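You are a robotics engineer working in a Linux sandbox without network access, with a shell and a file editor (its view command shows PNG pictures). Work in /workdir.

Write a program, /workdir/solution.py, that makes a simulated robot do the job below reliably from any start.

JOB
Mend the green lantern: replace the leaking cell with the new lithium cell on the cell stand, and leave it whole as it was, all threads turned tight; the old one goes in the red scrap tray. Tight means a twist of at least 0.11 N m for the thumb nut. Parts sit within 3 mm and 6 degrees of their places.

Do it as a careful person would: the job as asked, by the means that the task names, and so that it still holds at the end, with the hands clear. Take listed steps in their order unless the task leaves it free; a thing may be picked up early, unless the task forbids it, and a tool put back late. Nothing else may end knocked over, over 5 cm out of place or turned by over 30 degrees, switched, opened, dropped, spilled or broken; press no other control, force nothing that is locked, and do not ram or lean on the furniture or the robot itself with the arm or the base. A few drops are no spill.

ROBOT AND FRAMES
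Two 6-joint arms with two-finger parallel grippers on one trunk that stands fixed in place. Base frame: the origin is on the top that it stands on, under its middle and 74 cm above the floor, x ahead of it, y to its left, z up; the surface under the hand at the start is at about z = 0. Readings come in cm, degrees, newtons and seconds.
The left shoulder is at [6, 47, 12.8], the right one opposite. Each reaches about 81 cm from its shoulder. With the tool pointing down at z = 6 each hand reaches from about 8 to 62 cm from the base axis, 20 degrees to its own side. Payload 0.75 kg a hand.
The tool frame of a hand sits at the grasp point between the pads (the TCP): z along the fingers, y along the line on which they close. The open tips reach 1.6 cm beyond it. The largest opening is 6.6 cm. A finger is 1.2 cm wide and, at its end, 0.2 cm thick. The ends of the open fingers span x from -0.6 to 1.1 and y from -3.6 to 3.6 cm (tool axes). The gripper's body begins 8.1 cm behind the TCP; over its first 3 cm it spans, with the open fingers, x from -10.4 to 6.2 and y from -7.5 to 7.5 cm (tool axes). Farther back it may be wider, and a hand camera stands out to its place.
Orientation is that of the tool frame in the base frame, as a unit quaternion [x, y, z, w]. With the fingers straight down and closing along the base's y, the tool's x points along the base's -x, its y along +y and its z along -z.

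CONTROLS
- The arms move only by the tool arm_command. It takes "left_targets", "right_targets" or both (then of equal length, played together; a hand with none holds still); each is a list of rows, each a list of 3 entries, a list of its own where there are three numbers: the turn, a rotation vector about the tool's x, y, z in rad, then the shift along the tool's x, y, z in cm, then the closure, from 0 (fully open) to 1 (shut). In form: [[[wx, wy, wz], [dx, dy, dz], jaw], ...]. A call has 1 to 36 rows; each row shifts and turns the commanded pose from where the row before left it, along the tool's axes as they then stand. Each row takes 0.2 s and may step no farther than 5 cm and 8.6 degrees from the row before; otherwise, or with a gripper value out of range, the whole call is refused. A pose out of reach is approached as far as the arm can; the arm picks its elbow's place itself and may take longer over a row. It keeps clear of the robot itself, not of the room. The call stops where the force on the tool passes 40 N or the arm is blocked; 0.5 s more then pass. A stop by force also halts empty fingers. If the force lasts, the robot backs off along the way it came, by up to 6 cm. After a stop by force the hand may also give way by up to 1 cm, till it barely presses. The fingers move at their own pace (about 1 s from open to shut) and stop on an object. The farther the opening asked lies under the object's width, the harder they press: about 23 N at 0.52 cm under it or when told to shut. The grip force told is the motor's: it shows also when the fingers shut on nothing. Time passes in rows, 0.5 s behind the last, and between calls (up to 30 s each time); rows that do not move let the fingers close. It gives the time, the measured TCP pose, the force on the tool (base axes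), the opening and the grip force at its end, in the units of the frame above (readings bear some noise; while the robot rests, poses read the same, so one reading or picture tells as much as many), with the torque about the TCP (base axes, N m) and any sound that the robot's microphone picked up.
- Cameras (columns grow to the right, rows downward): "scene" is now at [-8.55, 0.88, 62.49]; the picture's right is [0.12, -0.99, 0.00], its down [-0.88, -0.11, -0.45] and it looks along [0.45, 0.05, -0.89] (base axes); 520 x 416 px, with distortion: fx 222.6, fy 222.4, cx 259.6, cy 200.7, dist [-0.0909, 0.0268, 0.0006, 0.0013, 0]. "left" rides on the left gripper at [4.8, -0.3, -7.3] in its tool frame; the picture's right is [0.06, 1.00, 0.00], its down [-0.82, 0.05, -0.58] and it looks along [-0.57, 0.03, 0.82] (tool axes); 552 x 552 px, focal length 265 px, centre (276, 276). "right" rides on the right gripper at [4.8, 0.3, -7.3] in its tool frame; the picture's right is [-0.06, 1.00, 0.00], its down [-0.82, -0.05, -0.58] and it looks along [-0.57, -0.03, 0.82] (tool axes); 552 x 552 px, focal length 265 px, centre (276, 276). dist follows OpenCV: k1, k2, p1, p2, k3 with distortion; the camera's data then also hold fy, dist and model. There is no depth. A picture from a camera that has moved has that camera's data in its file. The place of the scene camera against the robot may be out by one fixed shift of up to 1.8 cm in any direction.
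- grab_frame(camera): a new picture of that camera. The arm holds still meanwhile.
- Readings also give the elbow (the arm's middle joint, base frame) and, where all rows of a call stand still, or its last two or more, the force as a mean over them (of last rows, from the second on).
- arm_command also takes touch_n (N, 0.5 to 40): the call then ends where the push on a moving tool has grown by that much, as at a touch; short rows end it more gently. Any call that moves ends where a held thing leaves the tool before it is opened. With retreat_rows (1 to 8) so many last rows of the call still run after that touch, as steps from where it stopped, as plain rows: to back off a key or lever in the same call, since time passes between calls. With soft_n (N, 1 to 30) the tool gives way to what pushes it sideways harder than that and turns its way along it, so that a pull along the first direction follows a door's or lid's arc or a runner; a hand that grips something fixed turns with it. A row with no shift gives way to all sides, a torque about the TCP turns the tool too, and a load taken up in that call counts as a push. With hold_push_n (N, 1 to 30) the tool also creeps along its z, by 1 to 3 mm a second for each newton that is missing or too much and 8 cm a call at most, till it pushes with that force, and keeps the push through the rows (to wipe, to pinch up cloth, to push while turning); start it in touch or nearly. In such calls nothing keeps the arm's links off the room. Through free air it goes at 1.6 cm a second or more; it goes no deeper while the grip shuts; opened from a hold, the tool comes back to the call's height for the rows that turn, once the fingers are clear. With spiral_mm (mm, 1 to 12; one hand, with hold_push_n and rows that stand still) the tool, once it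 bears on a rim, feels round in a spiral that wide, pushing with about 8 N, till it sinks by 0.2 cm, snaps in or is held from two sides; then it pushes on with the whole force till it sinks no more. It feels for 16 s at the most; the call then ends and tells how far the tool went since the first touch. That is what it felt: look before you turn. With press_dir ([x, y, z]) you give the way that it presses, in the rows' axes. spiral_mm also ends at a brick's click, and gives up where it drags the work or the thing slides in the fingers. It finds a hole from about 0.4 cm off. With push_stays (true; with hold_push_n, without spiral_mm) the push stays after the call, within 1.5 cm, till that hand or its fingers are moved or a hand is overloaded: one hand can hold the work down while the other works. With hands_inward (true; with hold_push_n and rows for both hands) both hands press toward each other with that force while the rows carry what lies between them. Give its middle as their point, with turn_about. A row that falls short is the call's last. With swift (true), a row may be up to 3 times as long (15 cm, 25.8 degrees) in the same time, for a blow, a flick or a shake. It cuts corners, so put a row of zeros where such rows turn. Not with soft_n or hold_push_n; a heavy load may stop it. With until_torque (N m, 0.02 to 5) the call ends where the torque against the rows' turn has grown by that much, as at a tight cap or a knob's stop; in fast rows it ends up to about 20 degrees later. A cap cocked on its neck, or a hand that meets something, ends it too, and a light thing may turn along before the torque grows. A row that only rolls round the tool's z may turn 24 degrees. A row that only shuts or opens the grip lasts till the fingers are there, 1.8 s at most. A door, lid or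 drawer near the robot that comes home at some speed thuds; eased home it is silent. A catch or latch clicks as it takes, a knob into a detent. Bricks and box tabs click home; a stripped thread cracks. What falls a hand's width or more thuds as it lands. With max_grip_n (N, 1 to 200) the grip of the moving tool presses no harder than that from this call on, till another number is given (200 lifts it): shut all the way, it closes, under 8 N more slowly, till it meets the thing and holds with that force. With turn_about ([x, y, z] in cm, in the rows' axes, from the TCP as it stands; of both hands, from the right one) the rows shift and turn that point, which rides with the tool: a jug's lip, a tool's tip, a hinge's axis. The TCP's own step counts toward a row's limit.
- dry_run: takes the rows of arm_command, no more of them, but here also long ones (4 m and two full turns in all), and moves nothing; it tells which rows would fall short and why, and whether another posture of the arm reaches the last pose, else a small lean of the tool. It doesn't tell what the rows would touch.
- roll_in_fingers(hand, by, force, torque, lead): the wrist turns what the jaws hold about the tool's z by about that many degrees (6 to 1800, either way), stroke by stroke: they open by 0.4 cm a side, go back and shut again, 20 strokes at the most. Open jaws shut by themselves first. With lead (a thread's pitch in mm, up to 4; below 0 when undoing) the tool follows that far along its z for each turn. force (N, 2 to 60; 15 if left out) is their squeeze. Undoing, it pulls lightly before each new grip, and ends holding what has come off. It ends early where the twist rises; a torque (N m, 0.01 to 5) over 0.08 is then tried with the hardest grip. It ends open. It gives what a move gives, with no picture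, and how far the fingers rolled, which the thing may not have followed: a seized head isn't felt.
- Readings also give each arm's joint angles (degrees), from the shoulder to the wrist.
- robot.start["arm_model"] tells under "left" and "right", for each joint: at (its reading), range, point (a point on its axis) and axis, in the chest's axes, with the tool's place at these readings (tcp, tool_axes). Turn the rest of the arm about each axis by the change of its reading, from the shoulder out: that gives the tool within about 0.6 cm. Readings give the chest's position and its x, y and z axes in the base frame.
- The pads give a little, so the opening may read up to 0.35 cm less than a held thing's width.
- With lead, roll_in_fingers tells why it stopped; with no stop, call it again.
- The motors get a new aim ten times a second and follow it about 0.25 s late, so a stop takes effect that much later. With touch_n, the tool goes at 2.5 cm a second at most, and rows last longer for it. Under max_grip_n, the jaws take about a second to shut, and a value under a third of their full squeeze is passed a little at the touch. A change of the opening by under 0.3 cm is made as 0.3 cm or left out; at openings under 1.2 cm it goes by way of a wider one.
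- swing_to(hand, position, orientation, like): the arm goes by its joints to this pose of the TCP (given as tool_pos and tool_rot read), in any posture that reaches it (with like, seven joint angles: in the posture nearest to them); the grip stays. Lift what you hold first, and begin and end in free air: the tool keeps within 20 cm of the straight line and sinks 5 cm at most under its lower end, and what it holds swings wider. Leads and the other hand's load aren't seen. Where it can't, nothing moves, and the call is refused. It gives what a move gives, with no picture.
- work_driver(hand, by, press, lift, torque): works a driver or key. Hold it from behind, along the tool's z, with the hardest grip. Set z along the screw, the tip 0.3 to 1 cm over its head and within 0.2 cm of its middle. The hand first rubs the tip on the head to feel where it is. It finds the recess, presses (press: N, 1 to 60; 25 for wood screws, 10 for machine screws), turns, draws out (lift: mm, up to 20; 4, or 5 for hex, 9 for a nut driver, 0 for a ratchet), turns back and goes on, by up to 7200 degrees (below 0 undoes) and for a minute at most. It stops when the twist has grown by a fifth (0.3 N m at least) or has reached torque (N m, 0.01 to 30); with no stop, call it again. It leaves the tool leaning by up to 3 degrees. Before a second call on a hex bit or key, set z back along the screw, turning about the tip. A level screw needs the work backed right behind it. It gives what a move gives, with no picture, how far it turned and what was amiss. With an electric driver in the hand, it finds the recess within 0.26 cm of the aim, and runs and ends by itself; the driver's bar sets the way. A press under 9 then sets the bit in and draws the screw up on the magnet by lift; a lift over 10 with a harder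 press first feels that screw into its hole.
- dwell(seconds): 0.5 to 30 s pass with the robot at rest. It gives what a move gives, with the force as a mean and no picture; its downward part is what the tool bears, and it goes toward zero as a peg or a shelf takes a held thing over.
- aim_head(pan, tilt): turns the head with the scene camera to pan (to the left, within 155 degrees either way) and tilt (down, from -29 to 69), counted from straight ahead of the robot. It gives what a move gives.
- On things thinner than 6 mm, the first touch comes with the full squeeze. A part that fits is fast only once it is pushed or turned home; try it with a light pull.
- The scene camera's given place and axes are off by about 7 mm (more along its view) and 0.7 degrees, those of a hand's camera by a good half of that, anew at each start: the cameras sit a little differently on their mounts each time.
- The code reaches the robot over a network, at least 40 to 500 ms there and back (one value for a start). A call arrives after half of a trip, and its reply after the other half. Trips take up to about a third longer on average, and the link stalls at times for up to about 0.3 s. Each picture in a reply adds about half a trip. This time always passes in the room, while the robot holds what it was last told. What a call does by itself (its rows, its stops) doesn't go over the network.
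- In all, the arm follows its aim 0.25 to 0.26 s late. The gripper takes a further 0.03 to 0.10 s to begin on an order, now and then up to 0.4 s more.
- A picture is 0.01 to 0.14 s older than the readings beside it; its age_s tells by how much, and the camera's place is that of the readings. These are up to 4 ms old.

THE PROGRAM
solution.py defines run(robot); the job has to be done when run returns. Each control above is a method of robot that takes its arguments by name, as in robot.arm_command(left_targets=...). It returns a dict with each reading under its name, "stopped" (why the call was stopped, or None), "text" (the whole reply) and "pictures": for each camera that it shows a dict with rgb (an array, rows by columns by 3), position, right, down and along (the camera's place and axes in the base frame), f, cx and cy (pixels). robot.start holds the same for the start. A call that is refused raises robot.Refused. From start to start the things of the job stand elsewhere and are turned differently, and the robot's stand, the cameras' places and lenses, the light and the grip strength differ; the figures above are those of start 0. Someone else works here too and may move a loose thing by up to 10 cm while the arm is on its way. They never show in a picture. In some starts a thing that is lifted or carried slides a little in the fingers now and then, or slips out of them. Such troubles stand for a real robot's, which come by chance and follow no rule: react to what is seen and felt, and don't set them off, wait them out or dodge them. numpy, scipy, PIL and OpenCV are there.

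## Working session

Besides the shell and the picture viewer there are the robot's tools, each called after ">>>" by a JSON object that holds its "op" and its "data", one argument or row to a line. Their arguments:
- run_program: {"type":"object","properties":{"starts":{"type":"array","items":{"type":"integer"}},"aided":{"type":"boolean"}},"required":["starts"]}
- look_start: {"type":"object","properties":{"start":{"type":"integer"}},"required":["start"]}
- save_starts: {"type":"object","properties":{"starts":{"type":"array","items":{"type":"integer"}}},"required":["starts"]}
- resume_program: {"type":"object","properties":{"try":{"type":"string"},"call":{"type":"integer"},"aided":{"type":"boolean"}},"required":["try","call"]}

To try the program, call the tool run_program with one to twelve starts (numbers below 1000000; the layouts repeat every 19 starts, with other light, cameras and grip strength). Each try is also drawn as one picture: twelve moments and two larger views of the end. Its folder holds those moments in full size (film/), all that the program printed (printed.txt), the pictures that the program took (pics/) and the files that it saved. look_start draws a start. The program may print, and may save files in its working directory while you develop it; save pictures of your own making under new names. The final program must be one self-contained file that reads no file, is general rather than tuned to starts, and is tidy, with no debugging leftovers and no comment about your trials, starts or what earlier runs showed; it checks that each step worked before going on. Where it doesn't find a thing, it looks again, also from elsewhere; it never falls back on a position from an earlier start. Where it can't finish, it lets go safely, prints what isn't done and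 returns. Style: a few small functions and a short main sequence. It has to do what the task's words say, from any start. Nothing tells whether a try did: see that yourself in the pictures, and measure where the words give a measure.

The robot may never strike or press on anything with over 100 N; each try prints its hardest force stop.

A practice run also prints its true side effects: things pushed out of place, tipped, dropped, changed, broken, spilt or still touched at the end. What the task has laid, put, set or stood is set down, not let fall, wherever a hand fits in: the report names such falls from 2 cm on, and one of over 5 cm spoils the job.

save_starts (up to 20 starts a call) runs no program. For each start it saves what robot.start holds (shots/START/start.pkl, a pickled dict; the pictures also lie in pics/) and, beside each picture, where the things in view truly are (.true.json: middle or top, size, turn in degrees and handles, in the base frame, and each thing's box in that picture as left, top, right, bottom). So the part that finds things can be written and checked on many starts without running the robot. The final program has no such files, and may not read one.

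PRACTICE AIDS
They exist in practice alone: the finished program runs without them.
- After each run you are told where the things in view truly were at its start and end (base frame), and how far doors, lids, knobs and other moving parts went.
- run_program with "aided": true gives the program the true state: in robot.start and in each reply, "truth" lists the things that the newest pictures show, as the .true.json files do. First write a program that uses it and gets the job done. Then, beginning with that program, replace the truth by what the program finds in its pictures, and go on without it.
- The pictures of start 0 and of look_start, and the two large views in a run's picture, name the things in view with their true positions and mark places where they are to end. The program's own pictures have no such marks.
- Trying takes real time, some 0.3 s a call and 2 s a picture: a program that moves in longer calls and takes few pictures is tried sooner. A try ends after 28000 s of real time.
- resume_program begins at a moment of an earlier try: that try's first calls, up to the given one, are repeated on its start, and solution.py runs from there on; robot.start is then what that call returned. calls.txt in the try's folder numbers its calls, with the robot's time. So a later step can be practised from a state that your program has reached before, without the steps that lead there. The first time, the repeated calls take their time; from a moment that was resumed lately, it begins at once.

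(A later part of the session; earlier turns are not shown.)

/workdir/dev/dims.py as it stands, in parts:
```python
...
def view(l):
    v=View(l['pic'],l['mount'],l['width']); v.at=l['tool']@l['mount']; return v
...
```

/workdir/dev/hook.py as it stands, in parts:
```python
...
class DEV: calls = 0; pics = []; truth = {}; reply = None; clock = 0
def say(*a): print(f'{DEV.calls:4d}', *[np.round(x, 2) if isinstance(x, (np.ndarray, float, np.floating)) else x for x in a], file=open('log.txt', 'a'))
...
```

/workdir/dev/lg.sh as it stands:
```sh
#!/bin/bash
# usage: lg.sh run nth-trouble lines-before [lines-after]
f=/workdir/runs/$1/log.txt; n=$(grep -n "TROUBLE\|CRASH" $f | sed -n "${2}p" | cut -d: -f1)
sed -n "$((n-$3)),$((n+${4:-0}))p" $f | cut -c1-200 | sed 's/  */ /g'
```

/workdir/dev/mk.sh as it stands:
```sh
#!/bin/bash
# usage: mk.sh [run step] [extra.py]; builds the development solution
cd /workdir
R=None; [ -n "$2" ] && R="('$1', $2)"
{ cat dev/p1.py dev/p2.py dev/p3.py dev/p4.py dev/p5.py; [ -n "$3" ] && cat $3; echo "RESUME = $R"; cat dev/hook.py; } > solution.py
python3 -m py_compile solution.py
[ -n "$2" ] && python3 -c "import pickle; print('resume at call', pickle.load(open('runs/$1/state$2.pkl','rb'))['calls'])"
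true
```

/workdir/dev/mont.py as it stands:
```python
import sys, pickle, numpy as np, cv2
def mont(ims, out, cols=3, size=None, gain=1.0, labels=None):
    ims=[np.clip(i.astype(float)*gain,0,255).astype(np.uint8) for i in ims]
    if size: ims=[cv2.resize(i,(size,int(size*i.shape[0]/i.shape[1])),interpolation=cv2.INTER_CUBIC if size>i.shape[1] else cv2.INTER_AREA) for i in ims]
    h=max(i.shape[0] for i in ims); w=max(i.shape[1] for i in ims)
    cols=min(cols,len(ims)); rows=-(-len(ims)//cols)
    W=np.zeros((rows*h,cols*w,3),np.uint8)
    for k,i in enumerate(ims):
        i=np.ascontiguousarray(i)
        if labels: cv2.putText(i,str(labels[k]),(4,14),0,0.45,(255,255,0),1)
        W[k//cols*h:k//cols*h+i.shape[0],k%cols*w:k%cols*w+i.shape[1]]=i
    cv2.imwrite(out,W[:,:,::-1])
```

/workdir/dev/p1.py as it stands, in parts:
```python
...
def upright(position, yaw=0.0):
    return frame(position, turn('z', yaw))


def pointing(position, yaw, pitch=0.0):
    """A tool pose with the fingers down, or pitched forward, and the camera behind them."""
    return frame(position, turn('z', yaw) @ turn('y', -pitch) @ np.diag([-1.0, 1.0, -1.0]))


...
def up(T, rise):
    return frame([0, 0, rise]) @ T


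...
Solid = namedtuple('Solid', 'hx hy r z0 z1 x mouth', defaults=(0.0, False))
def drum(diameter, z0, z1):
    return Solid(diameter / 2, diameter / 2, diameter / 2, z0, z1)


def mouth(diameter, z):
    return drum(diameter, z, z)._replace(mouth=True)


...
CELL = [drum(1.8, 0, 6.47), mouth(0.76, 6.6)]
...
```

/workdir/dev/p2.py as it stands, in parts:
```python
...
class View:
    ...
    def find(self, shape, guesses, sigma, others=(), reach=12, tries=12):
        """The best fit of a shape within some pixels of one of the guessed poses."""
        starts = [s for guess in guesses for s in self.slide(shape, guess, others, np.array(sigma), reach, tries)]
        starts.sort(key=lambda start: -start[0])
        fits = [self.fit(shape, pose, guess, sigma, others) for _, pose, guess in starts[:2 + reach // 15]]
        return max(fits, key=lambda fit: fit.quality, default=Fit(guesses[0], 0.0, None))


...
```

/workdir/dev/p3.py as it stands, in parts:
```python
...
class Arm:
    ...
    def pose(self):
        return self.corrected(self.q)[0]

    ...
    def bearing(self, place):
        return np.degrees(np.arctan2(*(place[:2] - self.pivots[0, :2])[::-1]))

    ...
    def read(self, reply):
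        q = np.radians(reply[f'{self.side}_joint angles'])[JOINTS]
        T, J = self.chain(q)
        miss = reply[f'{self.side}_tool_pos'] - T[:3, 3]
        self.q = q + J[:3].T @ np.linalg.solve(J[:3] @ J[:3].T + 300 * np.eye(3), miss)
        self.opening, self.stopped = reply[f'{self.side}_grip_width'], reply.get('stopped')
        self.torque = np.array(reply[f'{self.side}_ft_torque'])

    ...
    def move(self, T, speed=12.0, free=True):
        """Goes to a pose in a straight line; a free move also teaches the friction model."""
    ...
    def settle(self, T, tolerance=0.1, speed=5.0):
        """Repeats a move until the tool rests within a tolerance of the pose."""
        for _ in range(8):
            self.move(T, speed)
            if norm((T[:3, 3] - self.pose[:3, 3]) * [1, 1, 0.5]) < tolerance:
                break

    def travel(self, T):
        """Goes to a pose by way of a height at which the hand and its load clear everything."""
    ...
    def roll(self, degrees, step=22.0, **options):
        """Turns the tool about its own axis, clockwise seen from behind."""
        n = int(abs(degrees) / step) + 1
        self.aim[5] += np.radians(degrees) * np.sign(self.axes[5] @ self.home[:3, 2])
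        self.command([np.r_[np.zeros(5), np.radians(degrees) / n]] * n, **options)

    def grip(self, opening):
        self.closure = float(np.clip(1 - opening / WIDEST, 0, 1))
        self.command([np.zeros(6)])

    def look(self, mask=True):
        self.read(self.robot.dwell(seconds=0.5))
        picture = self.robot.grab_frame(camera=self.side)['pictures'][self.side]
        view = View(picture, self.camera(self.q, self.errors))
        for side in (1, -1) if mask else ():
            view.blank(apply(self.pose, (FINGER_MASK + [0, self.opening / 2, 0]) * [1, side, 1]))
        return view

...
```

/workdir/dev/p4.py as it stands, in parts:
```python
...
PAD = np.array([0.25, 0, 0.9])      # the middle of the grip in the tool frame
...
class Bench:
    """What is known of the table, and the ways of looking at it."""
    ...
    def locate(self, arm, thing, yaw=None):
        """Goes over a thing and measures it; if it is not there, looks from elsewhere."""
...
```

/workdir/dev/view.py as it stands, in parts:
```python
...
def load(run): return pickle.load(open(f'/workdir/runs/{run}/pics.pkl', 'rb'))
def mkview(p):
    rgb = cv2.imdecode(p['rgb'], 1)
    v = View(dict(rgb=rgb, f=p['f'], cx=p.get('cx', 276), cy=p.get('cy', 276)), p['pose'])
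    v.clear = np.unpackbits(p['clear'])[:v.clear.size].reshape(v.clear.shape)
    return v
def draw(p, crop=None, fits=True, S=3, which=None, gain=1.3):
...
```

```bash
cd /workdir && dev/lg.sh 020_start5 1 16; echo; dev/lg.sh 020_start1 1 6; echo; dev/lg.sh 020_start1 2 12; echo; dev/lg.sh 020_start4 1 9
```

```text
 310 fit #56 n7 q 0.66 [27.04 -5.93 -0.05] d [ 0. 0. -0.05] yaw 99.27 lean 0.34
 311 r move [27. -5.7 16.86] err [ 0. 0.09 -0.05] [-0.3 0. -0.2] F [0.8, 2.5, -0.7] w 5.48
 313 fit #57 n1 q 1.0 [27.05 -5.84 15.78] d [ 0.01 -0.04 -0.01] yaw 99.44 lean 0.2
 313 fit #57 n1 q 1.0 [27.05 -5.84 15.78] d [ 0.02 -0.05 -0.02] yaw 99.44 lean 0.27
 313 hold cover [ 0.24 -0. 0.96] axis [-0.03 -0.02] true [27.1, -5.9] z13.1 yaw -81.0 tilt 0 est [27.03 -5.79 14.9 ] z 13.2 w 5.48
 314 r move [27. -5.7 16.26] err [-0.02 0.1 -0.04] [-0.2 -0.1 0. ] F [1.3, 2.2, -0.6] w 5.48
 315 r move [27. -5.7 16.26] err [ 0.02 -0.12 -0.23] [-0.1 0.3 0. ] F [-0.1, -0.9, -2.1] w 5.48
 316 r move [27. -5.7 16.26] err [-0.08 0.03 -0. ] [-0.2 -0.1 -0. ] F [0.5, 1.2, -1.4] w 5.48
 317 r move [27. -5.7 16.26] err [-0.01 0.01 0.04] [-0.1 -0.1 -0.1] F [-0.1, -0.9, -3.1] w 5.48
 318 r PUSH [27. -5.7 15.38] err [-0. 0.04 0.09] [-0. -0. -0.1] F [1.0, 0.8, -1.3] w 5.48
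 319 r PUSH [27. -5.7 14.46] err [0.05 0.07 0.12] [ 0.1 -0.1 -0.1] F [-1.4, -1.9, -2.0] w 5.48
 320 r PUSH [27. -5.7 13.15] err [-0.01 0.03 0.07] [ 0.1 -0.1 0. ] F [-0.3, 0.5, -1.7] w 5.48
 321 r PUSH [27. -5.7 11.73] err [0.02 0.08 0.16] [ 0.1 -0.3 0. ] F [-0.6, -1.1, -2.2] w 5.48
 322 r PUSH [27. -5.7 10.3] err [0.02 0.03 0.15] [ 0.2 -0.3 -0. ] F [-0.3, 0.2, -2.0] w 5.48
 323 r PUSH [27. -5.7 8.88] err [0.01 0.04 0.21] [ 0.2 -0.3 -0.1] F [0.7, 0.9, -1.5] w 5.48
 324 r PUSH [27. -5.7 7.46] err [0.05 0.1 0.87] [ 0.3 -0.7 0. ] F [-1.0, -1.2, 7.2] w 5.48
 324 TROUBLE the cover does not go home

 219 l move [17.03 -3.71 9.95] err [-0.01 -0.07 -0.29] [0. 0.3 0. ] F [2.0, -3.4, 0.1] w 3.33
 221 fit #35 n2 q 0.52 [17.05 -3.66 -0.2 ] d [ 0.02 -0.06 -0.16] yaw 102.36 lean 0.15
 221 spot [27.17 -1.67 0. ] 0.75
 221 fit #35 n2 wide q 0.53 [17.05 -3.68 -0.27] d [ 0.03 -0.08 -0.23] yaw 102.36 lean 0.19
 221 fit #35 n2 wide q 0.13 [27.02 -1.05 0.05] d [-0.15 0.62 0.05] yaw 102.35 lean 0.01
 221 measure leaking cell False [17.03 -3.6 -0.04] 102.35 None proud 0.03 true [17.3, -3.7] z0.0 yaw 102.0 tilt 0
 221 TROUBLE the leaking cell does not stand where it was put

 367 l move [14.12 13.72 3.5 ] err [-0.02 -0.08 0.1 ] [-0. -0.2 0.3] F [-0.4, 0.8, -0.5] w 6.54
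 368 l grip 0 -> 5.49 33.4 [14.13 13.65 3.61]
 369 l move [14.12 13.72 5.5 ] err [-0.05 0.04 -0.21] [-0.2 0.3 -0. ] F [0.8, -1.0, -2.4] w 5.49
 371 fit #69 n1 q 1.0 [13.99 14.12 4.37] d [-0.01 0.03 0.07] yaw -76.27 lean 0.4
 371 fit #69 n1 q 1.0 [13.99 14.12 4.37] d [-0.01 0.03 0.07] yaw -76.27 lean 0.38
 371 hold cover [0.33 0. 1.01] axis [-0.2 0.09] true [14.3, 14.0] z1.7 yaw -77.0 tilt 0 est [14. 14.09 3.4 ] z 1.7 w 5.49
 372 l move [14.07 13.76 20.11] err [-0.02 -0.02 -0.21] [-0.1 0.1 -0.1] F [0.4, -0.3, -1.4] w 5.49
 373 l move [26.9 6.61 20.11] err [-0.07 0.08 -0.01] [ 0.2 0.2 -0.1] F [0.7, -2.2, -0.9] w 5.49
 375 fit #70 n1 q 1.0 [26.54 6.88 19.15] d [-0.03 0.02 0.05] yaw -27.61 lean 0.09
 375 fit #70 n1 q 1.0 [26.54 6.87 19.15] d [-0.03 0.02 0.05] yaw -27.61 lean 0.15
 375 hold cover [0.33 0. 1.01] axis [-0.2 0.09] true [26.8, 6.8] z16.5 yaw -28.0 tilt 0 est [26.57 6.86 18.2 ] z 16.5 w 5.49
 375 fit #70 n7 q 0.0 [26.61 6.76 0. ] d [0. 0. 0.] yaw -27.8 lean 0.0
 375 TROUBLE the lantern has moved

 314 measure new cell True [29.39 17.84 0. ] 0.0 None proud -0.02 true [29.8, 16.8] z0.0 yaw -18.0 tilt 0
 315 l move [29.48 18.07 19.5 ] err [-0.14 0.03 -0.04] [ 0. 0.2 -0. ] F [-1.7, 0.8, -2.1] w 6.6
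 316 l move [29.48 18.07 9.5 ] err [-0.03 -0.05 0.23] [-0. -0.1 0.1] F [0.4, -0.7, -0.3] w 6.6
 317 l grip 3.3 -> 3.3 0.2 [29.45 18.03 9.72]
 319 fit #59 n2 q 0.42 [29.34 17.86 -0.08] d [-0.04 0.03 -0.08] yaw -0.0 lean 0.24
 319 spot [29.5 18. 0. ] 1.0
 319 fit #59 n2 wide q 0.53 [29.35 17.93 -0.36] d [-0.04 0.1 -0.36] yaw 0.0 lean 0.11
 319 fit #59 n2 wide q 0.53 [29.35 17.93 -0.36] d [-0.15 -0.07 -0.36] yaw 0.0 lean 0.11
 319 measure new cell False [29.39 17.84 0. ] 0.0 None proud -0.02 true [29.8, 16.8] z0.0 yaw -18.0 tilt 0
 319 TROUBLE the new cell has moved
```

```bash
cd /workdir && python3 - <<'EOF'
import pickle
for run in ('020_start3','020_start4'):
    P=pickle.load(open(f'runs/{run}/pics.pkl','rb'))
    for n,p in list(enumerate(P))[-19:]:
        d={t['name']:t for t in p['truth']}
        print(n,p['call'],[(k.split()[-1][:4], d[k]['yaw'], d[k]['tilt']) for k in ('lantern base','lantern globe','lantern hood','thumb nut') if k in d], p['tool'][2,3].round(1))
print([t for t in P[-1]['truth'] if 'nut' in t['name']])
EOF
grep "^ 531 .*!!" runs/020_start3/log.txt; tail -3 runs/020_start3/calls.txt | cut -c1-200
```

```text
79 423 [('base', -31.0, 0), ('glob', -31.0, 0), ('hood', -31.0, 0), ('nut', 85.0, 0)] 19.4
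80 427 [('base', -31.0, 0), ('glob', -31.0, 0), ('hood', -31.0, 0), ('nut', 85.0, 0)] 4.8
81 434 [('base', -31.0, 0), ('glob', -31.0, 0), ('hood', -31.0, 0), ('nut', 84.0, 0)] 4.0
82 439 [('base', -31.0, 0), ('glob', -31.0, 0), ('hood', -31.0, 0), ('nut', 86.0, 1)] 18.6
83 442 [('base', -31.0, 0), ('glob', -31.0, 0), ('hood', -31.0, 0), ('nut', 86.0, 1)] 18.6
84 457 [('base', -31.0, 0), ('glob', -31.0, 0), ('hood', -31.0, 0), ('nut', 86.0, 0)] 19.5
85 460 [('base', -31.0, 0), ('glob', -31.0, 0), ('hood', -31.0, 0), ('nut', 86.0, 0)] 19.5
86 473 [('base', -31.0, 0), ('glob', -31.0, 0), ('hood', -31.0, 0), ('nut', 114.0, 0)] 16.7
87 483 [('base', -33.0, 0), ('glob', -33.0, 0), ('hood', -33.0, 0), ('nut', 145.0, 0)] 16.7
88 493 [('base', -39.0, 0), ('glob', -39.0, 0), ('hood', -39.0, 0), ('nut', -171.0, 0)] 17.4
89 503 [('base', -54.0, 0), ('glob', -54.0, 0), ('hood', -54.0, 0), ('nut', -128.0, 0)] 16.9
90 513 [('base', -55.0, 0), ('glob', -54.0, 0), ('hood', -54.0, 0), ('nut', -96.0, 0)] 16.8
91 524 [('base', -56.0, 0), ('glob', 100.0, 0), ('hood', 128.0, 0), ('nut', -79.0, 0)] 15.6
92 536 [('base', -61.0, 0), ('glob', 96.0, 0), ('hood', 125.0, 0), ('nut', 45.0, 0)] 17.0
93 542 [('base', -61.0, 0), ('glob', 96.0, 0), ('hood', 125.0, 0), ('nut', 45.0, 0)] 19.6
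94 546 [('base', -61.0, 0), ('glob', 96.0, 0), ('hood', 125.0, 0), ('nut', 45.0, 0)] 18.5
95 553 [('base', -60.0, 0), ('glob', 97.0, 0), ('hood', 125.0, 0), ('nut', 46.0, 0)] 16.1
96 556 [('base', -38.0, 1), ('glob', 119.0, 1), ('hood', 148.0, 1), ('nut', 68.0, 1)] 14.8
97 564 [('base', -38.0, 0), ('glob', 119.0, 0), ('hood', 148.0, 0), ('nut', 68.0, 0)] 19.8
84 447 [('base', -120.0, 0), ('glob', -120.0, 0), ('hood', -120.0, 0), ('nut', -8.0, 0)] 19.5
85 451 [('base', -120.0, 0), ('glob', -120.0, 0), ('hood', -120.0, 0), ('nut', -8.0, 0)] 4.6
86 458 [('base', -120.0, 0), ('glob', -120.0, 0), ('hood', -120.0, 0), ('nut', -8.0, 0)] 4.1
87 463 [('base', -120.0, 0), ('glob', -120.0, 0), ('hood', -120.0, 0), ('nut', -8.0, 0)] 18.6
88 466 [('base', -120.0, 0), ('glob', -120.0, 0), ('hood', -120.0, 0), ('nut', -8.0, 0)] 18.5
89 479 [('base', -120.0, 0), ('glob', -120.0, 0), ('hood', -120.0, 0), ('nut', -8.0, 0)] 19.6
90 482 [('base', -120.0, 0), ('glob', -120.0, 0), ('hood', -120.0, 0), ('nut', -8.0, 0)] 19.5
91 495 [('base', -123.0, 0), ('glob', -123.0, 0), ('hood', -123.0, 0), ('nut', 24.0, 0)] 16.6
92 505 [('base', -130.0, 0), ('glob', -130.0, 0), ('hood', -130.0, 0), ('nut', 63.0, 0)] 17.2
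93 515 [('base', -140.0, 0), ('glob', -140.0, 0), ('hood', -140.0, 0), ('nut', 96.0, 0)] 16.7
94 527 [('base', -143.0, 0), ('glob', -143.0, 0), ('hood', -143.0, 0), ('nut', 117.0, 0)] 16.2
95 538 [('base', -146.0, 0), ('glob', -147.0, 0), ('hood', -146.0, 0), ('nut', 157.0, 0)] 16.4
96 551 [('base', -149.0, 0), ('glob', -108.0, 0), ('hood', -77.0, 0), ('nut', -168.0, 0)] 15.6
97 564 [('base', -159.0, 0), ('glob', -118.0, 0), ('hood', -86.0, 0), ('nut', -69.0, 0)] 16.9
98 570 [('base', -159.0, 0), ('glob', -118.0, 0), ('hood', -86.0, 0), ('nut', -69.0, 0)] 19.5
99 574 [('base', -159.0, 0), ('glob', -118.0, 0), ('hood', -86.0, 0), ('nut', -69.0, 0)] 18.7
100 582 [('base', -159.0, 0), ('glob', -118.0, 0), ('hood', -86.0, 0), ('nut', -69.0, 0)] 15.9
101 585 [('base', -136.0, 1), ('glob', -95.0, 1), ('hood', -63.0, 1), ('nut', -46.0, 1)] 15.0
102 593 [('base', -136.0, 0), ('glob', -95.0, 0), ('hood', -63.0, 0), ('nut', -46.0, 0)] 19.9
[{'name': 'thumb nut', 'centre': [31.5, 9.0, 14.8], 'size': [3.0, 3.0, 1.6], 'yaw': -46.0, 'tilt': 0, 'foot_top_z': [14.0, 15.6]}]
 531    !! arm_command stopped in row 9 (left hand): the torque grew by the amount asked; the commanded pose is now the measured one stopped in row 9 (left hand): the torque grew by the amount asked; the commanded pose is now the measured one
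568 1103.3 s arm_command
569 1110.7 s arm_command
570 1112.2 s arm_command
```

```bash
cd /workdir && cat > dev/x1.py <<'EOF'
def run(robot):
    b = Bench(robot); arm, nut = b.arm, b.nut
    b.locate(arm, nut); arm.grip(4.5)
    tool = pointing(nut.place + [0, 0, nut.grip + PAD[2] + 0.2], arm.bearing(nut.place))
    arm.travel(up(tool, 3)); arm.settle(tool, 0.1); arm.grip(0)
    arm.move(up(tool, -2.5), 2, free=False)
    q0 = arm.q[5]; total = 0
    for d in [4] * 9 + [-4] * 14 + [-10] * 5 + [10] * 5 + [4] * 12:
        arm.roll(d); total += d; arm.look()
        t = {t['name']: t for t in DEV.truth}
        say('X', total, np.degrees(arm.q[5] - q0).round(1), 'T', arm.torque[2], 'Fz', DEV.reply[arm.side + '_ft_force'][2], 'z', arm.pose[2, 3].round(2), [t[k]['yaw'] if k in t else None for k in ('lantern base', 'lantern hood', 'thumb nut')])
EOF
dev/mk.sh 020_start5 2 dev/x1.py
```

```text
resume at call 39
```

>>> {"op": "resume_program", "data": {
  "try": "020_start5",
  "call": 39,
  "aided": true
}}

```text
start 5: the program ran to its end; ended at 190 s after 143 calls; force stops 0; side effects: ln nut is still touched; picture: runs/021_start5/film.png
truly, at the start (base frame, cm): lantern base middle [26.3, -6.7, 7.6], turned -95.0 degrees; lithium cell middle [34.4, -13.9, 3.3], turned 84.0 degrees; cell cover middle [26.3, -6.7, 5.9], turned -95.0 degrees; reflector disc middle [26.3, -6.7, 8.1], turned -95.0 degrees; diode tower middle [26.3, -6.7, 10.3], turned -95.0 degrees; lantern globe middle [26.3, -6.7, 10.1], turned -95.0 degrees; lantern hood middle [26.3, -6.7, 13.0], turned -95.0 degrees; thumb nut middle [26.3, -6.7, 14.8], turned -95.0 degrees; red scrap tray top [32.5, -30.0, 0.4], turned -90.0 degrees; scrap tray middle [32.5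, -30.0, 1.4], turned -90.0 degrees; light bulb middle [25.0, -53.0, 2.9], turned -8.0 degrees; cell stand middle [32.0, 20.0, 1.0], turned -90.0 degrees
truly, at the end (base frame, cm): lantern base middle [26.3, -6.5, 7.6], turned -98.0 degrees; lithium cell middle [34.4, -13.9, 3.3], turned 84.0 degrees; cell cover middle [26.3, -6.5, 5.9], turned -98.0 degrees; reflector disc middle [26.3, -6.5, 8.1], turned -98.0 degrees; lantern globe middle [26.3, -6.5, 10.1], turned -98.0 degrees; lantern hood middle [26.3, -6.5, 13.0], turned -98.0 degrees; thumb nut middle [26.3, -6.5, 14.8], turned -120.0 degrees; red scrap tray top [32.5, -30.0, 0.4], turned -90.0 degrees; travel adapter middle [45.0, 7.0, 2.3], turned -82.0 degrees; scrap tray middle [32.5, -30.0, 1.4], turned -90.0 degrees; cell stand middle [32.0, 20.0, 1.0], turned -90.0 degrees; leaflet middle [60.9, -3.7, 13.3], turned -95.0 degrees
```

```bash
cd /workdir && grep " X " $(ls -d runs/* | tail -1)/log.txt | cut -c8-80; dev/mk.sh 020_start5 10 dev/x1.py
```

```text
4 3.3 T 0.12 Fz 18.5 z 16.1 [-95.0, -95.0, -98.0]
8 7.3 T 0.2 Fz 18.1 z 16.09 [-95.0, -95.0, -102.0]
12 10.9 T 0.18 Fz 16.3 z 16.09 [-95.0, -95.0, -105.0]
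16 14.8 T 0.26 Fz 14.7 z 16.08 [-95.0, -95.0, -109.0]
20 18.5 T 0.3 Fz 14.9 z 16.08 [-96.0, -96.0, -113.0]
24 22.4 T 0.34 Fz 15.2 z 16.07 [-96.0, -96.0, -116.0]
28 26.3 T 0.41 Fz 14.2 z 16.06 [-96.0, -96.0, -119.0]
32 30.0 T 0.42 Fz 13.6 z 16.05 [-97.0, -97.0, -123.0]
36 34.3 T 0.38 Fz 16.4 z 16.03 [-98.0, -98.0, -126.0]
32 33.0 T -0.22 Fz 16.8 z 16.01 [-98.0, -98.0, -126.0]
28 29.7 T -0.42 Fz 19.7 z 15.98 [-98.0, -98.0, -126.0]
24 25.7 T -0.4 Fz 16.1 z 15.98 [-98.0, -98.0, -122.0]
20 21.6 T -0.34 Fz 15.9 z 15.97 [-98.0, -98.0, -118.0]
16 17.7 T -0.33 Fz 16.7 z 15.97 [-97.0, -97.0, -114.0]
12 13.0 T -0.22 Fz 15.7 z 15.96 [-97.0, -97.0, -110.0]
8 8.9 T -0.19 Fz 13.2 z 15.96 [-97.0, -97.0, -105.0]
4 4.5 T -0.17 Fz 17.3 z 15.95 [-97.0, -97.0, -101.0]
0 0.3 T -0.13 Fz 14.5 z 15.95 [-97.0, -97.0, -97.0]
-4 -3.3 T -0.08 Fz 14.2 z 15.95 [-97.0, -97.0, -93.0]
-8 -7.8 T -0.11 Fz 17.6 z 15.94 [-97.0, -97.0, -89.0]
-12 -11.7 T -0.09 Fz 14.8 z 15.94 [-97.0, -97.0, -85.0]
-16 -15.7 T -0.09 Fz 16.8 z 15.93 [-97.0, -97.0, -81.0]
-20 -19.3 T -0.07 Fz 13.8 z 15.93 [-97.0, -97.0, -77.0]
-30 -29.9 T 0.0 Fz 16.9 z 15.91 [-97.0, -97.0, -66.0]
-40 -39.6 T -0.07 Fz 13.6 z 15.91 [-97.0, -97.0, -56.0]
-50 -49.3 T -0.02 Fz 13.0 z 15.89 [-97.0, -97.0, -46.0]
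-60 -59.8 T 0.0 Fz 17.5 z 15.89 [-97.0, -97.0, -36.0]
-70 -69.5 T -0.07 Fz 12.8 z 15.89 [-97.0, -97.0, -26.0]
-60 -60.2 T 0.04 Fz 14.6 z 15.89 [-97.0, -97.0, -35.0]
-50 -50.1 T 0.01 Fz 14.4 z 15.87 [-97.0, -97.0, -45.0]
-40 -40.4 T 0.05 Fz 16.9 z 15.86 [-97.0, -97.0, -55.0]
-30 -30.5 T 0.01 Fz 16.8 z 15.86 [-97.0, -97.0, -65.0]
-20 -20.3 T 0.08 Fz 15.8 z 15.85 [-97.0, -97.0, -75.0]
-16 -16.3 T 0.05 Fz 14.6 z 15.85 [-97.0, -97.0, -79.0]
-12 -12.6 T 0.09 Fz 17.2 z 15.85 [-97.0, -97.0, -83.0]
-8 -8.5 T 0.06 Fz 16.7 z 15.84 [-97.0, -97.0, -87.0]
-4 -4.4 T 0.1 Fz 15.9 z 15.83 [-97.0, -97.0, -91.0]
0 -0.4 T 0.08 Fz 16.4 z 15.82 [-97.0, -97.0, -95.0]
4 3.4 T 0.12 Fz 17.1 z 15.83 [-97.0, -97.0, -98.0]
8 6.9 T 0.18 Fz 12.4 z 15.82 [-97.0, -97.0, -102.0]
12 11.0 T 0.22 Fz 18.2 z 15.82 [-97.0, -98.0, -106.0]
16 14.9 T 0.21 Fz 13.9 z 15.81 [-97.0, -98.0, -109.0]
20 18.5 T 0.29 Fz 15.0 z 15.81 [-98.0, -98.0, -113.0]
24 22.6 T 0.32 Fz 12.4 z 15.8 [-98.0, -98.0, -117.0]
28 26.2 T 0.35 Fz 17.4 z 15.79 [-98.0, -98.0, -120.0]
resume at call 520
```

>>> {"op": "resume_program", "data": {
  "try": "020_start5",
  "call": 520,
  "aided": true
}}

```text
start 5: the program ran to its end; ended at 1170 s after 145 calls; force stops 0; side effects: ln nut is still touched; picture: runs/022_start5/film.png
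truly, at the start (base frame, cm): lantern base middle [26.3, -6.7, 7.6], turned -95.0 degrees; lithium cell middle [34.4, -13.9, 3.3], turned 84.0 degrees; cell cover middle [26.3, -6.7, 5.9], turned -95.0 degrees; reflector disc middle [26.3, -6.7, 8.1], turned -95.0 degrees; diode tower middle [26.3, -6.7, 10.3], turned -95.0 degrees; lantern globe middle [26.3, -6.7, 10.1], turned -95.0 degrees; lantern hood middle [26.3, -6.7, 13.0], turned -95.0 degrees; thumb nut middle [26.3, -6.7, 14.8], turned -95.0 degrees; red scrap tray top [32.5, -30.0, 0.4], turned -90.0 degrees; scrap tray middle [32.5, -30.0, 1.4], turned -90.0 degrees; light bulb middle [25.0, -53.0, 2.9], turned -8.0 degrees; cell stand middle [32.0, 20.0, 1.0], turned -90.0 degrees
truly, at the end (base frame, cm): lantern base middle [27.3, -5.0, 7.6], turned -107.0 degrees; cell cover middle [27.4, -5.0, 5.9], turned -107.0 degrees; reflector disc middle [27.3, -5.0, 8.1], turned -105.0 degrees; lantern globe middle [27.4, -5.0, 10.1], turned -108.0 degrees; lantern hood middle [27.3, -4.9, 13.0], turned -114.0 degrees; thumb nut middle [27.3, -5.0, 14.8], turned -23.0 degrees; leaking cell middle [31.6, -33.0, 3.7], turned -151.0 degrees; red scrap tray top [32.5, -30.0, 0.4], turned -90.0 degrees; travel adapter middle [45.0, 7.0, 2.3], turned -82.0 degrees; cell stand middle [32.0, 20.0, 1.0], turned -90.0 degrees; scrap tray middle [32.5, -30.0, 1.4], turned -90.0 degrees; leaflet middle [60.9, -3.7, 13.3], turned -95.0 degrees
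```

```bash
cd /workdir && grep " X " $(ls -d runs/* | tail -1)/log.txt | cut -c8-80 | head -26
```

```text
4 2.9 T 0.34 Fz 13.1 z 15.92 [-94.0, -93.0, -2.0]
8 6.9 T 0.39 Fz 12.3 z 15.9 [-94.0, -93.0, -6.0]
12 10.5 T 0.46 Fz 12.2 z 15.9 [-95.0, -94.0, -9.0]
16 15.0 T 0.32 Fz 17.0 z 15.87 [-97.0, -96.0, -14.0]
20 18.4 T 0.5 Fz 16.3 z 15.85 [-99.0, -98.0, -17.0]
24 22.3 T 0.47 Fz 16.8 z 15.86 [-101.0, -100.0, -20.0]
28 26.3 T 0.47 Fz 11.4 z 15.85 [-105.0, -103.0, -23.0]
32 30.2 T 0.49 Fz 10.6 z 15.84 [-108.0, -107.0, -26.0]
36 34.4 T 0.47 Fz 12.6 z 15.83 [-111.0, -110.0, -30.0]
32 32.7 T 0.01 Fz 16.4 z 15.81 [-111.0, -110.0, -30.0]
28 29.4 T -0.14 Fz 15.3 z 15.77 [-111.0, -110.0, -30.0]
24 26.0 T -0.31 Fz 12.8 z 15.75 [-110.0, -109.0, -29.0]
20 22.1 T -0.36 Fz 15.3 z 15.74 [-109.0, -108.0, -28.0]
16 18.5 T -0.44 Fz 15.3 z 15.71 [-107.0, -106.0, -25.0]
12 14.3 T -0.46 Fz 16.3 z 15.72 [-105.0, -104.0, -21.0]
8 10.2 T -0.37 Fz 13.3 z 15.72 [-105.0, -104.0, -18.0]
4 6.2 T -0.36 Fz 12.8 z 15.71 [-104.0, -103.0, -14.0]
0 1.9 T -0.3 Fz 12.4 z 15.71 [-104.0, -103.0, -10.0]
-4 -2.4 T -0.24 Fz 12.9 z 15.7 [-104.0, -103.0, -5.0]
-8 -6.4 T -0.21 Fz 13.2 z 15.7 [-104.0, -103.0, -1.0]
-12 -10.7 T -0.18 Fz 13.1 z 15.69 [-104.0, -103.0, 3.0]
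-16 -14.7 T -0.12 Fz 12.5 z 15.69 [-104.0, -103.0, 7.0]
-20 -18.9 T -0.09 Fz 13.9 z 15.67 [-104.0, -103.0, 11.0]
-30 -29.0 T -0.08 Fz 9.4 z 15.67 [-104.0, -103.0, 22.0]
-40 -39.1 T -0.03 Fz 13.9 z 15.67 [-104.0, -102.0, 32.0]
-50 -49.0 T -0.04 Fz 14.8 z 15.66 [-104.0, -102.0, 42.0]
```

```bash
cd /workdir && python3 - <<'EOF'
import sys; sys.argv=sys.argv[:1]
exec(open('/workdir/dev/view.py').read().split("if __name__")[0])
A=load('020_start4'); B=load('020_start1')
ims=[draw(A[59],60,True,5,0),draw(A[59],60,False,5,0),draw(B[35],60,True,5,0)]
for n,p in enumerate(A):
    if p['load']=='new cell': ims.append(draw(p,75,True,4,0))
mont(ims[:6],'/tmp/v.png',3,520)
EOF
```

```text
(no output)
```

View /tmp/v.png

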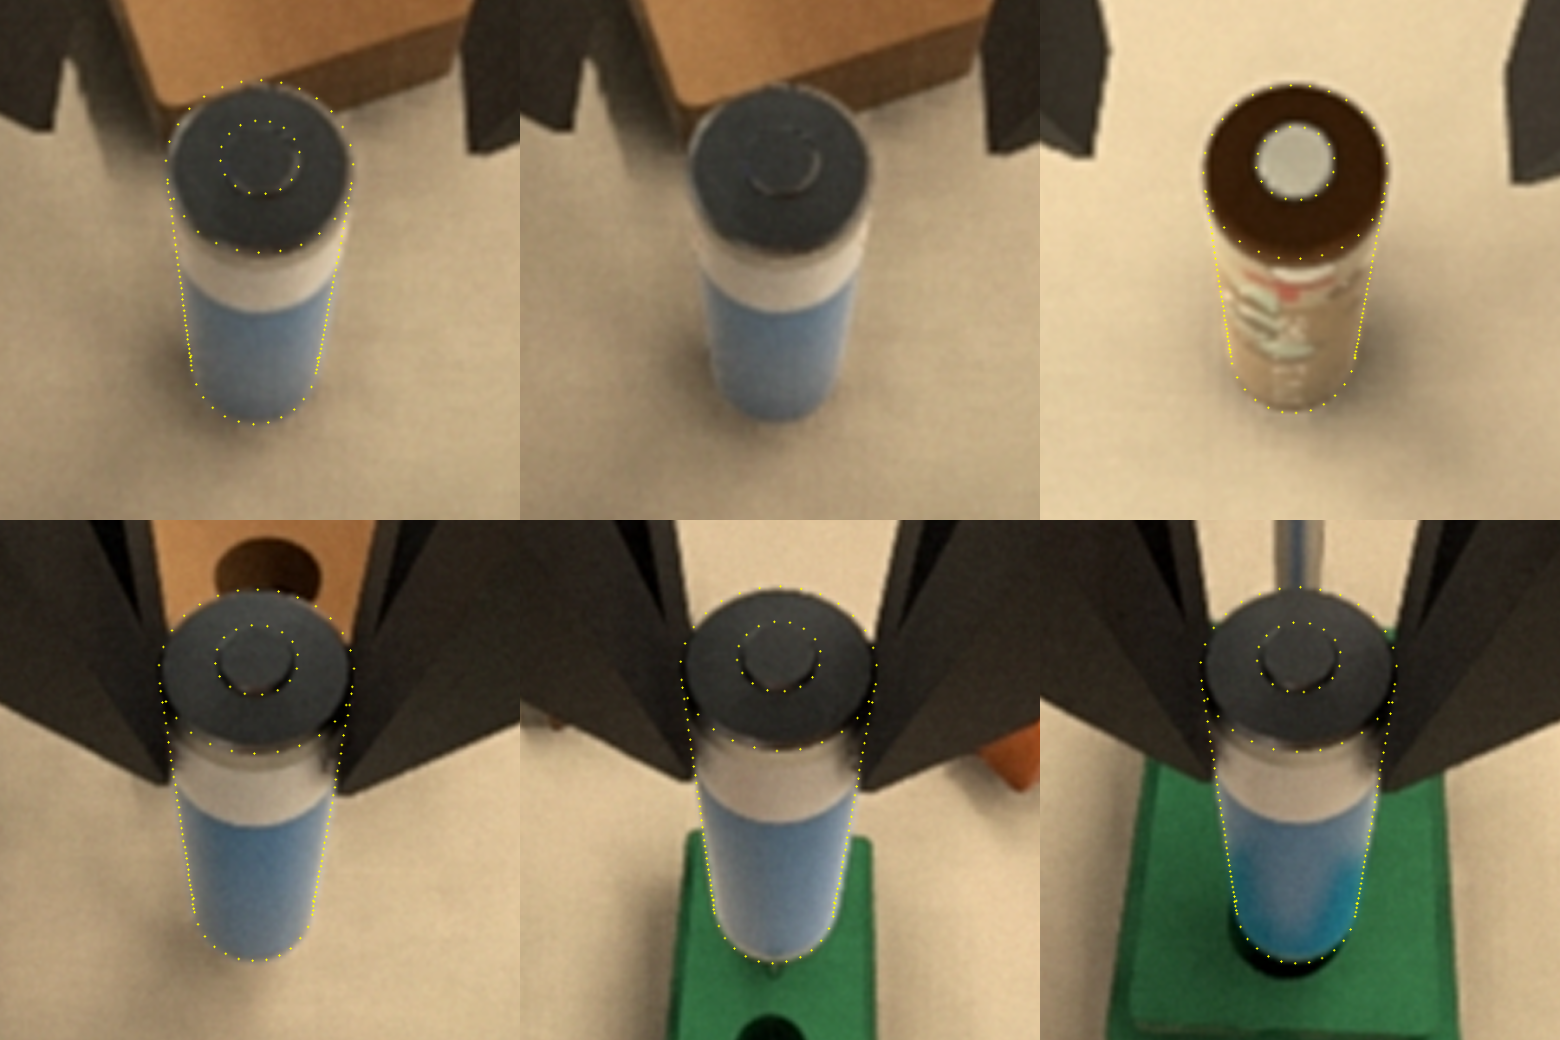

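```bash
cd /workdir && cat > dev/t10.py <<'EOF'
import sys, glob; sys.argv=sys.argv[:1]
exec(open('/workdir/dev/view.py').read().split("if __name__")[0])
import builtins
FL=[1]
_contour=contour
def contour(shape, eye, step):
    p,t=_contour(shape,eye,step); fl=np.flatnonzero(t[:,2]==1); keep=np.ones(len(p),bool); keep[fl]=np.arange(len(fl))%FL[0]==0
    return p[keep],t[keep]
cases={'new':[], 'old':[]}
for run in ['020_start1','020_start3','020_start4','020_start5','019_start5']:
    for n,p in enumerate(load(run)):
        for f in p['fits'][:2]:
            if abs(f['shape'][0][0]-0.9)<0.01 and f['shape'][0][3]==0 and f['sigma'][0]==0.4:
                g=f['guesses'][0]; c=[t for t in p['truth'] if t['name'] in('lithium cell','leaking cell')]
                if not c: continue
                t=min(c,key=lambda t:norm(np.array(t['centre'][:2])-g[:2,3]))
                if norm(np.array(t['centre'][:2])-f['pose'][:2,3])>1.6 or t['tilt']>5: continue
                G=upright([*f['pose'][:2,3],t['foot_top_z'][0]])
                cases['new' if t['name'][1]=='i' else 'old'].append((mkview(p),G,[([Solid(*s) for s in a], b) for a, b in f['others']]))
def test(kind,name,shape,fl):
    FL[0]=fl; r=[]
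    for v,G,ot in cases[kind]:
        f=v.find(shape,[G],[.4,.4,.15,.005,.005,.01],ot,14); r.append((f.quality,f.pose[2,3]-G[2,3]))
    r=np.array(r); print(kind,name,fl,len(r),'q min/med',r[:,0].min().round(2),np.median(r[:,0]).round(2),'dz',r[:,1].mean().round(2),r[:,1].std().round(2))
for fl in (1,3,6):
    test('old','a',CELL,fl); test('new','a',[drum(1.8,0,6.47)],fl)
for d in (1.7,1.74,1.78):
  for h in (6.45,):
    test('old',(d,h),[drum(d,0,h),mouth(.76,6.6)],4)
    for b in (4.5,4.7,4.9): test('new',(d,h,b),[drum(1.8,0,b),drum(d,b,h)],4)
EOF
python3 dev/t10.py
```

```text
old a 1 25 q min/med 0.5 0.73 dz -0.02 0.1
new a 1 21 q min/med 0.38 0.64 dz -0.07 0.07
old a 3 25 q min/med 0.57 0.74 dz -0.02 0.08
new a 3 21 q min/med 0.5 0.66 dz -0.08 0.06
old a 6 25 q min/med 0.63 0.77 dz -0.03 0.08
new a 6 21 q min/med 0.51 0.7 dz -0.08 0.06
old (1.7, 6.45) 4 25 q min/med 0.45 0.74 dz 0.07 0.06
new (1.7, 6.45, 4.5) 4 21 q min/med 0.48 0.71 dz -0.0 0.03
new (1.7, 6.45, 4.7) 4 21 q min/med 0.53 0.73 dz -0.01 0.05
new (1.7, 6.45, 4.9) 4 21 q min/med 0.51 0.7 dz 0.01 0.05
old (1.74, 6.45) 4 25 q min/med 0.56 0.83 dz 0.04 0.08
new (1.74, 6.45, 4.5) 4 21 q min/med 0.44 0.76 dz -0.05 0.04
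new (1.74, 6.45, 4.7) 4 21 q min/med 0.55 0.73 dz -0.04 0.04
new (1.74, 6.45, 4.9) 4 21 q min/med 0.56 0.69 dz -0.03 0.04
old (1.78, 6.45) 4 25 q min/med 0.63 0.81 dz -0.01 0.08
new (1.78, 6.45, 4.5) 4 21 q min/med 0.44 0.71 dz -0.05 0.05
new (1.78, 6.45, 4.7) 4 21 q min/med 0.55 0.71 dz -0.06 0.05
new (1.78, 6.45, 4.9) 4 21 q min/med 0.56 0.69 dz -0.04 0.04
```

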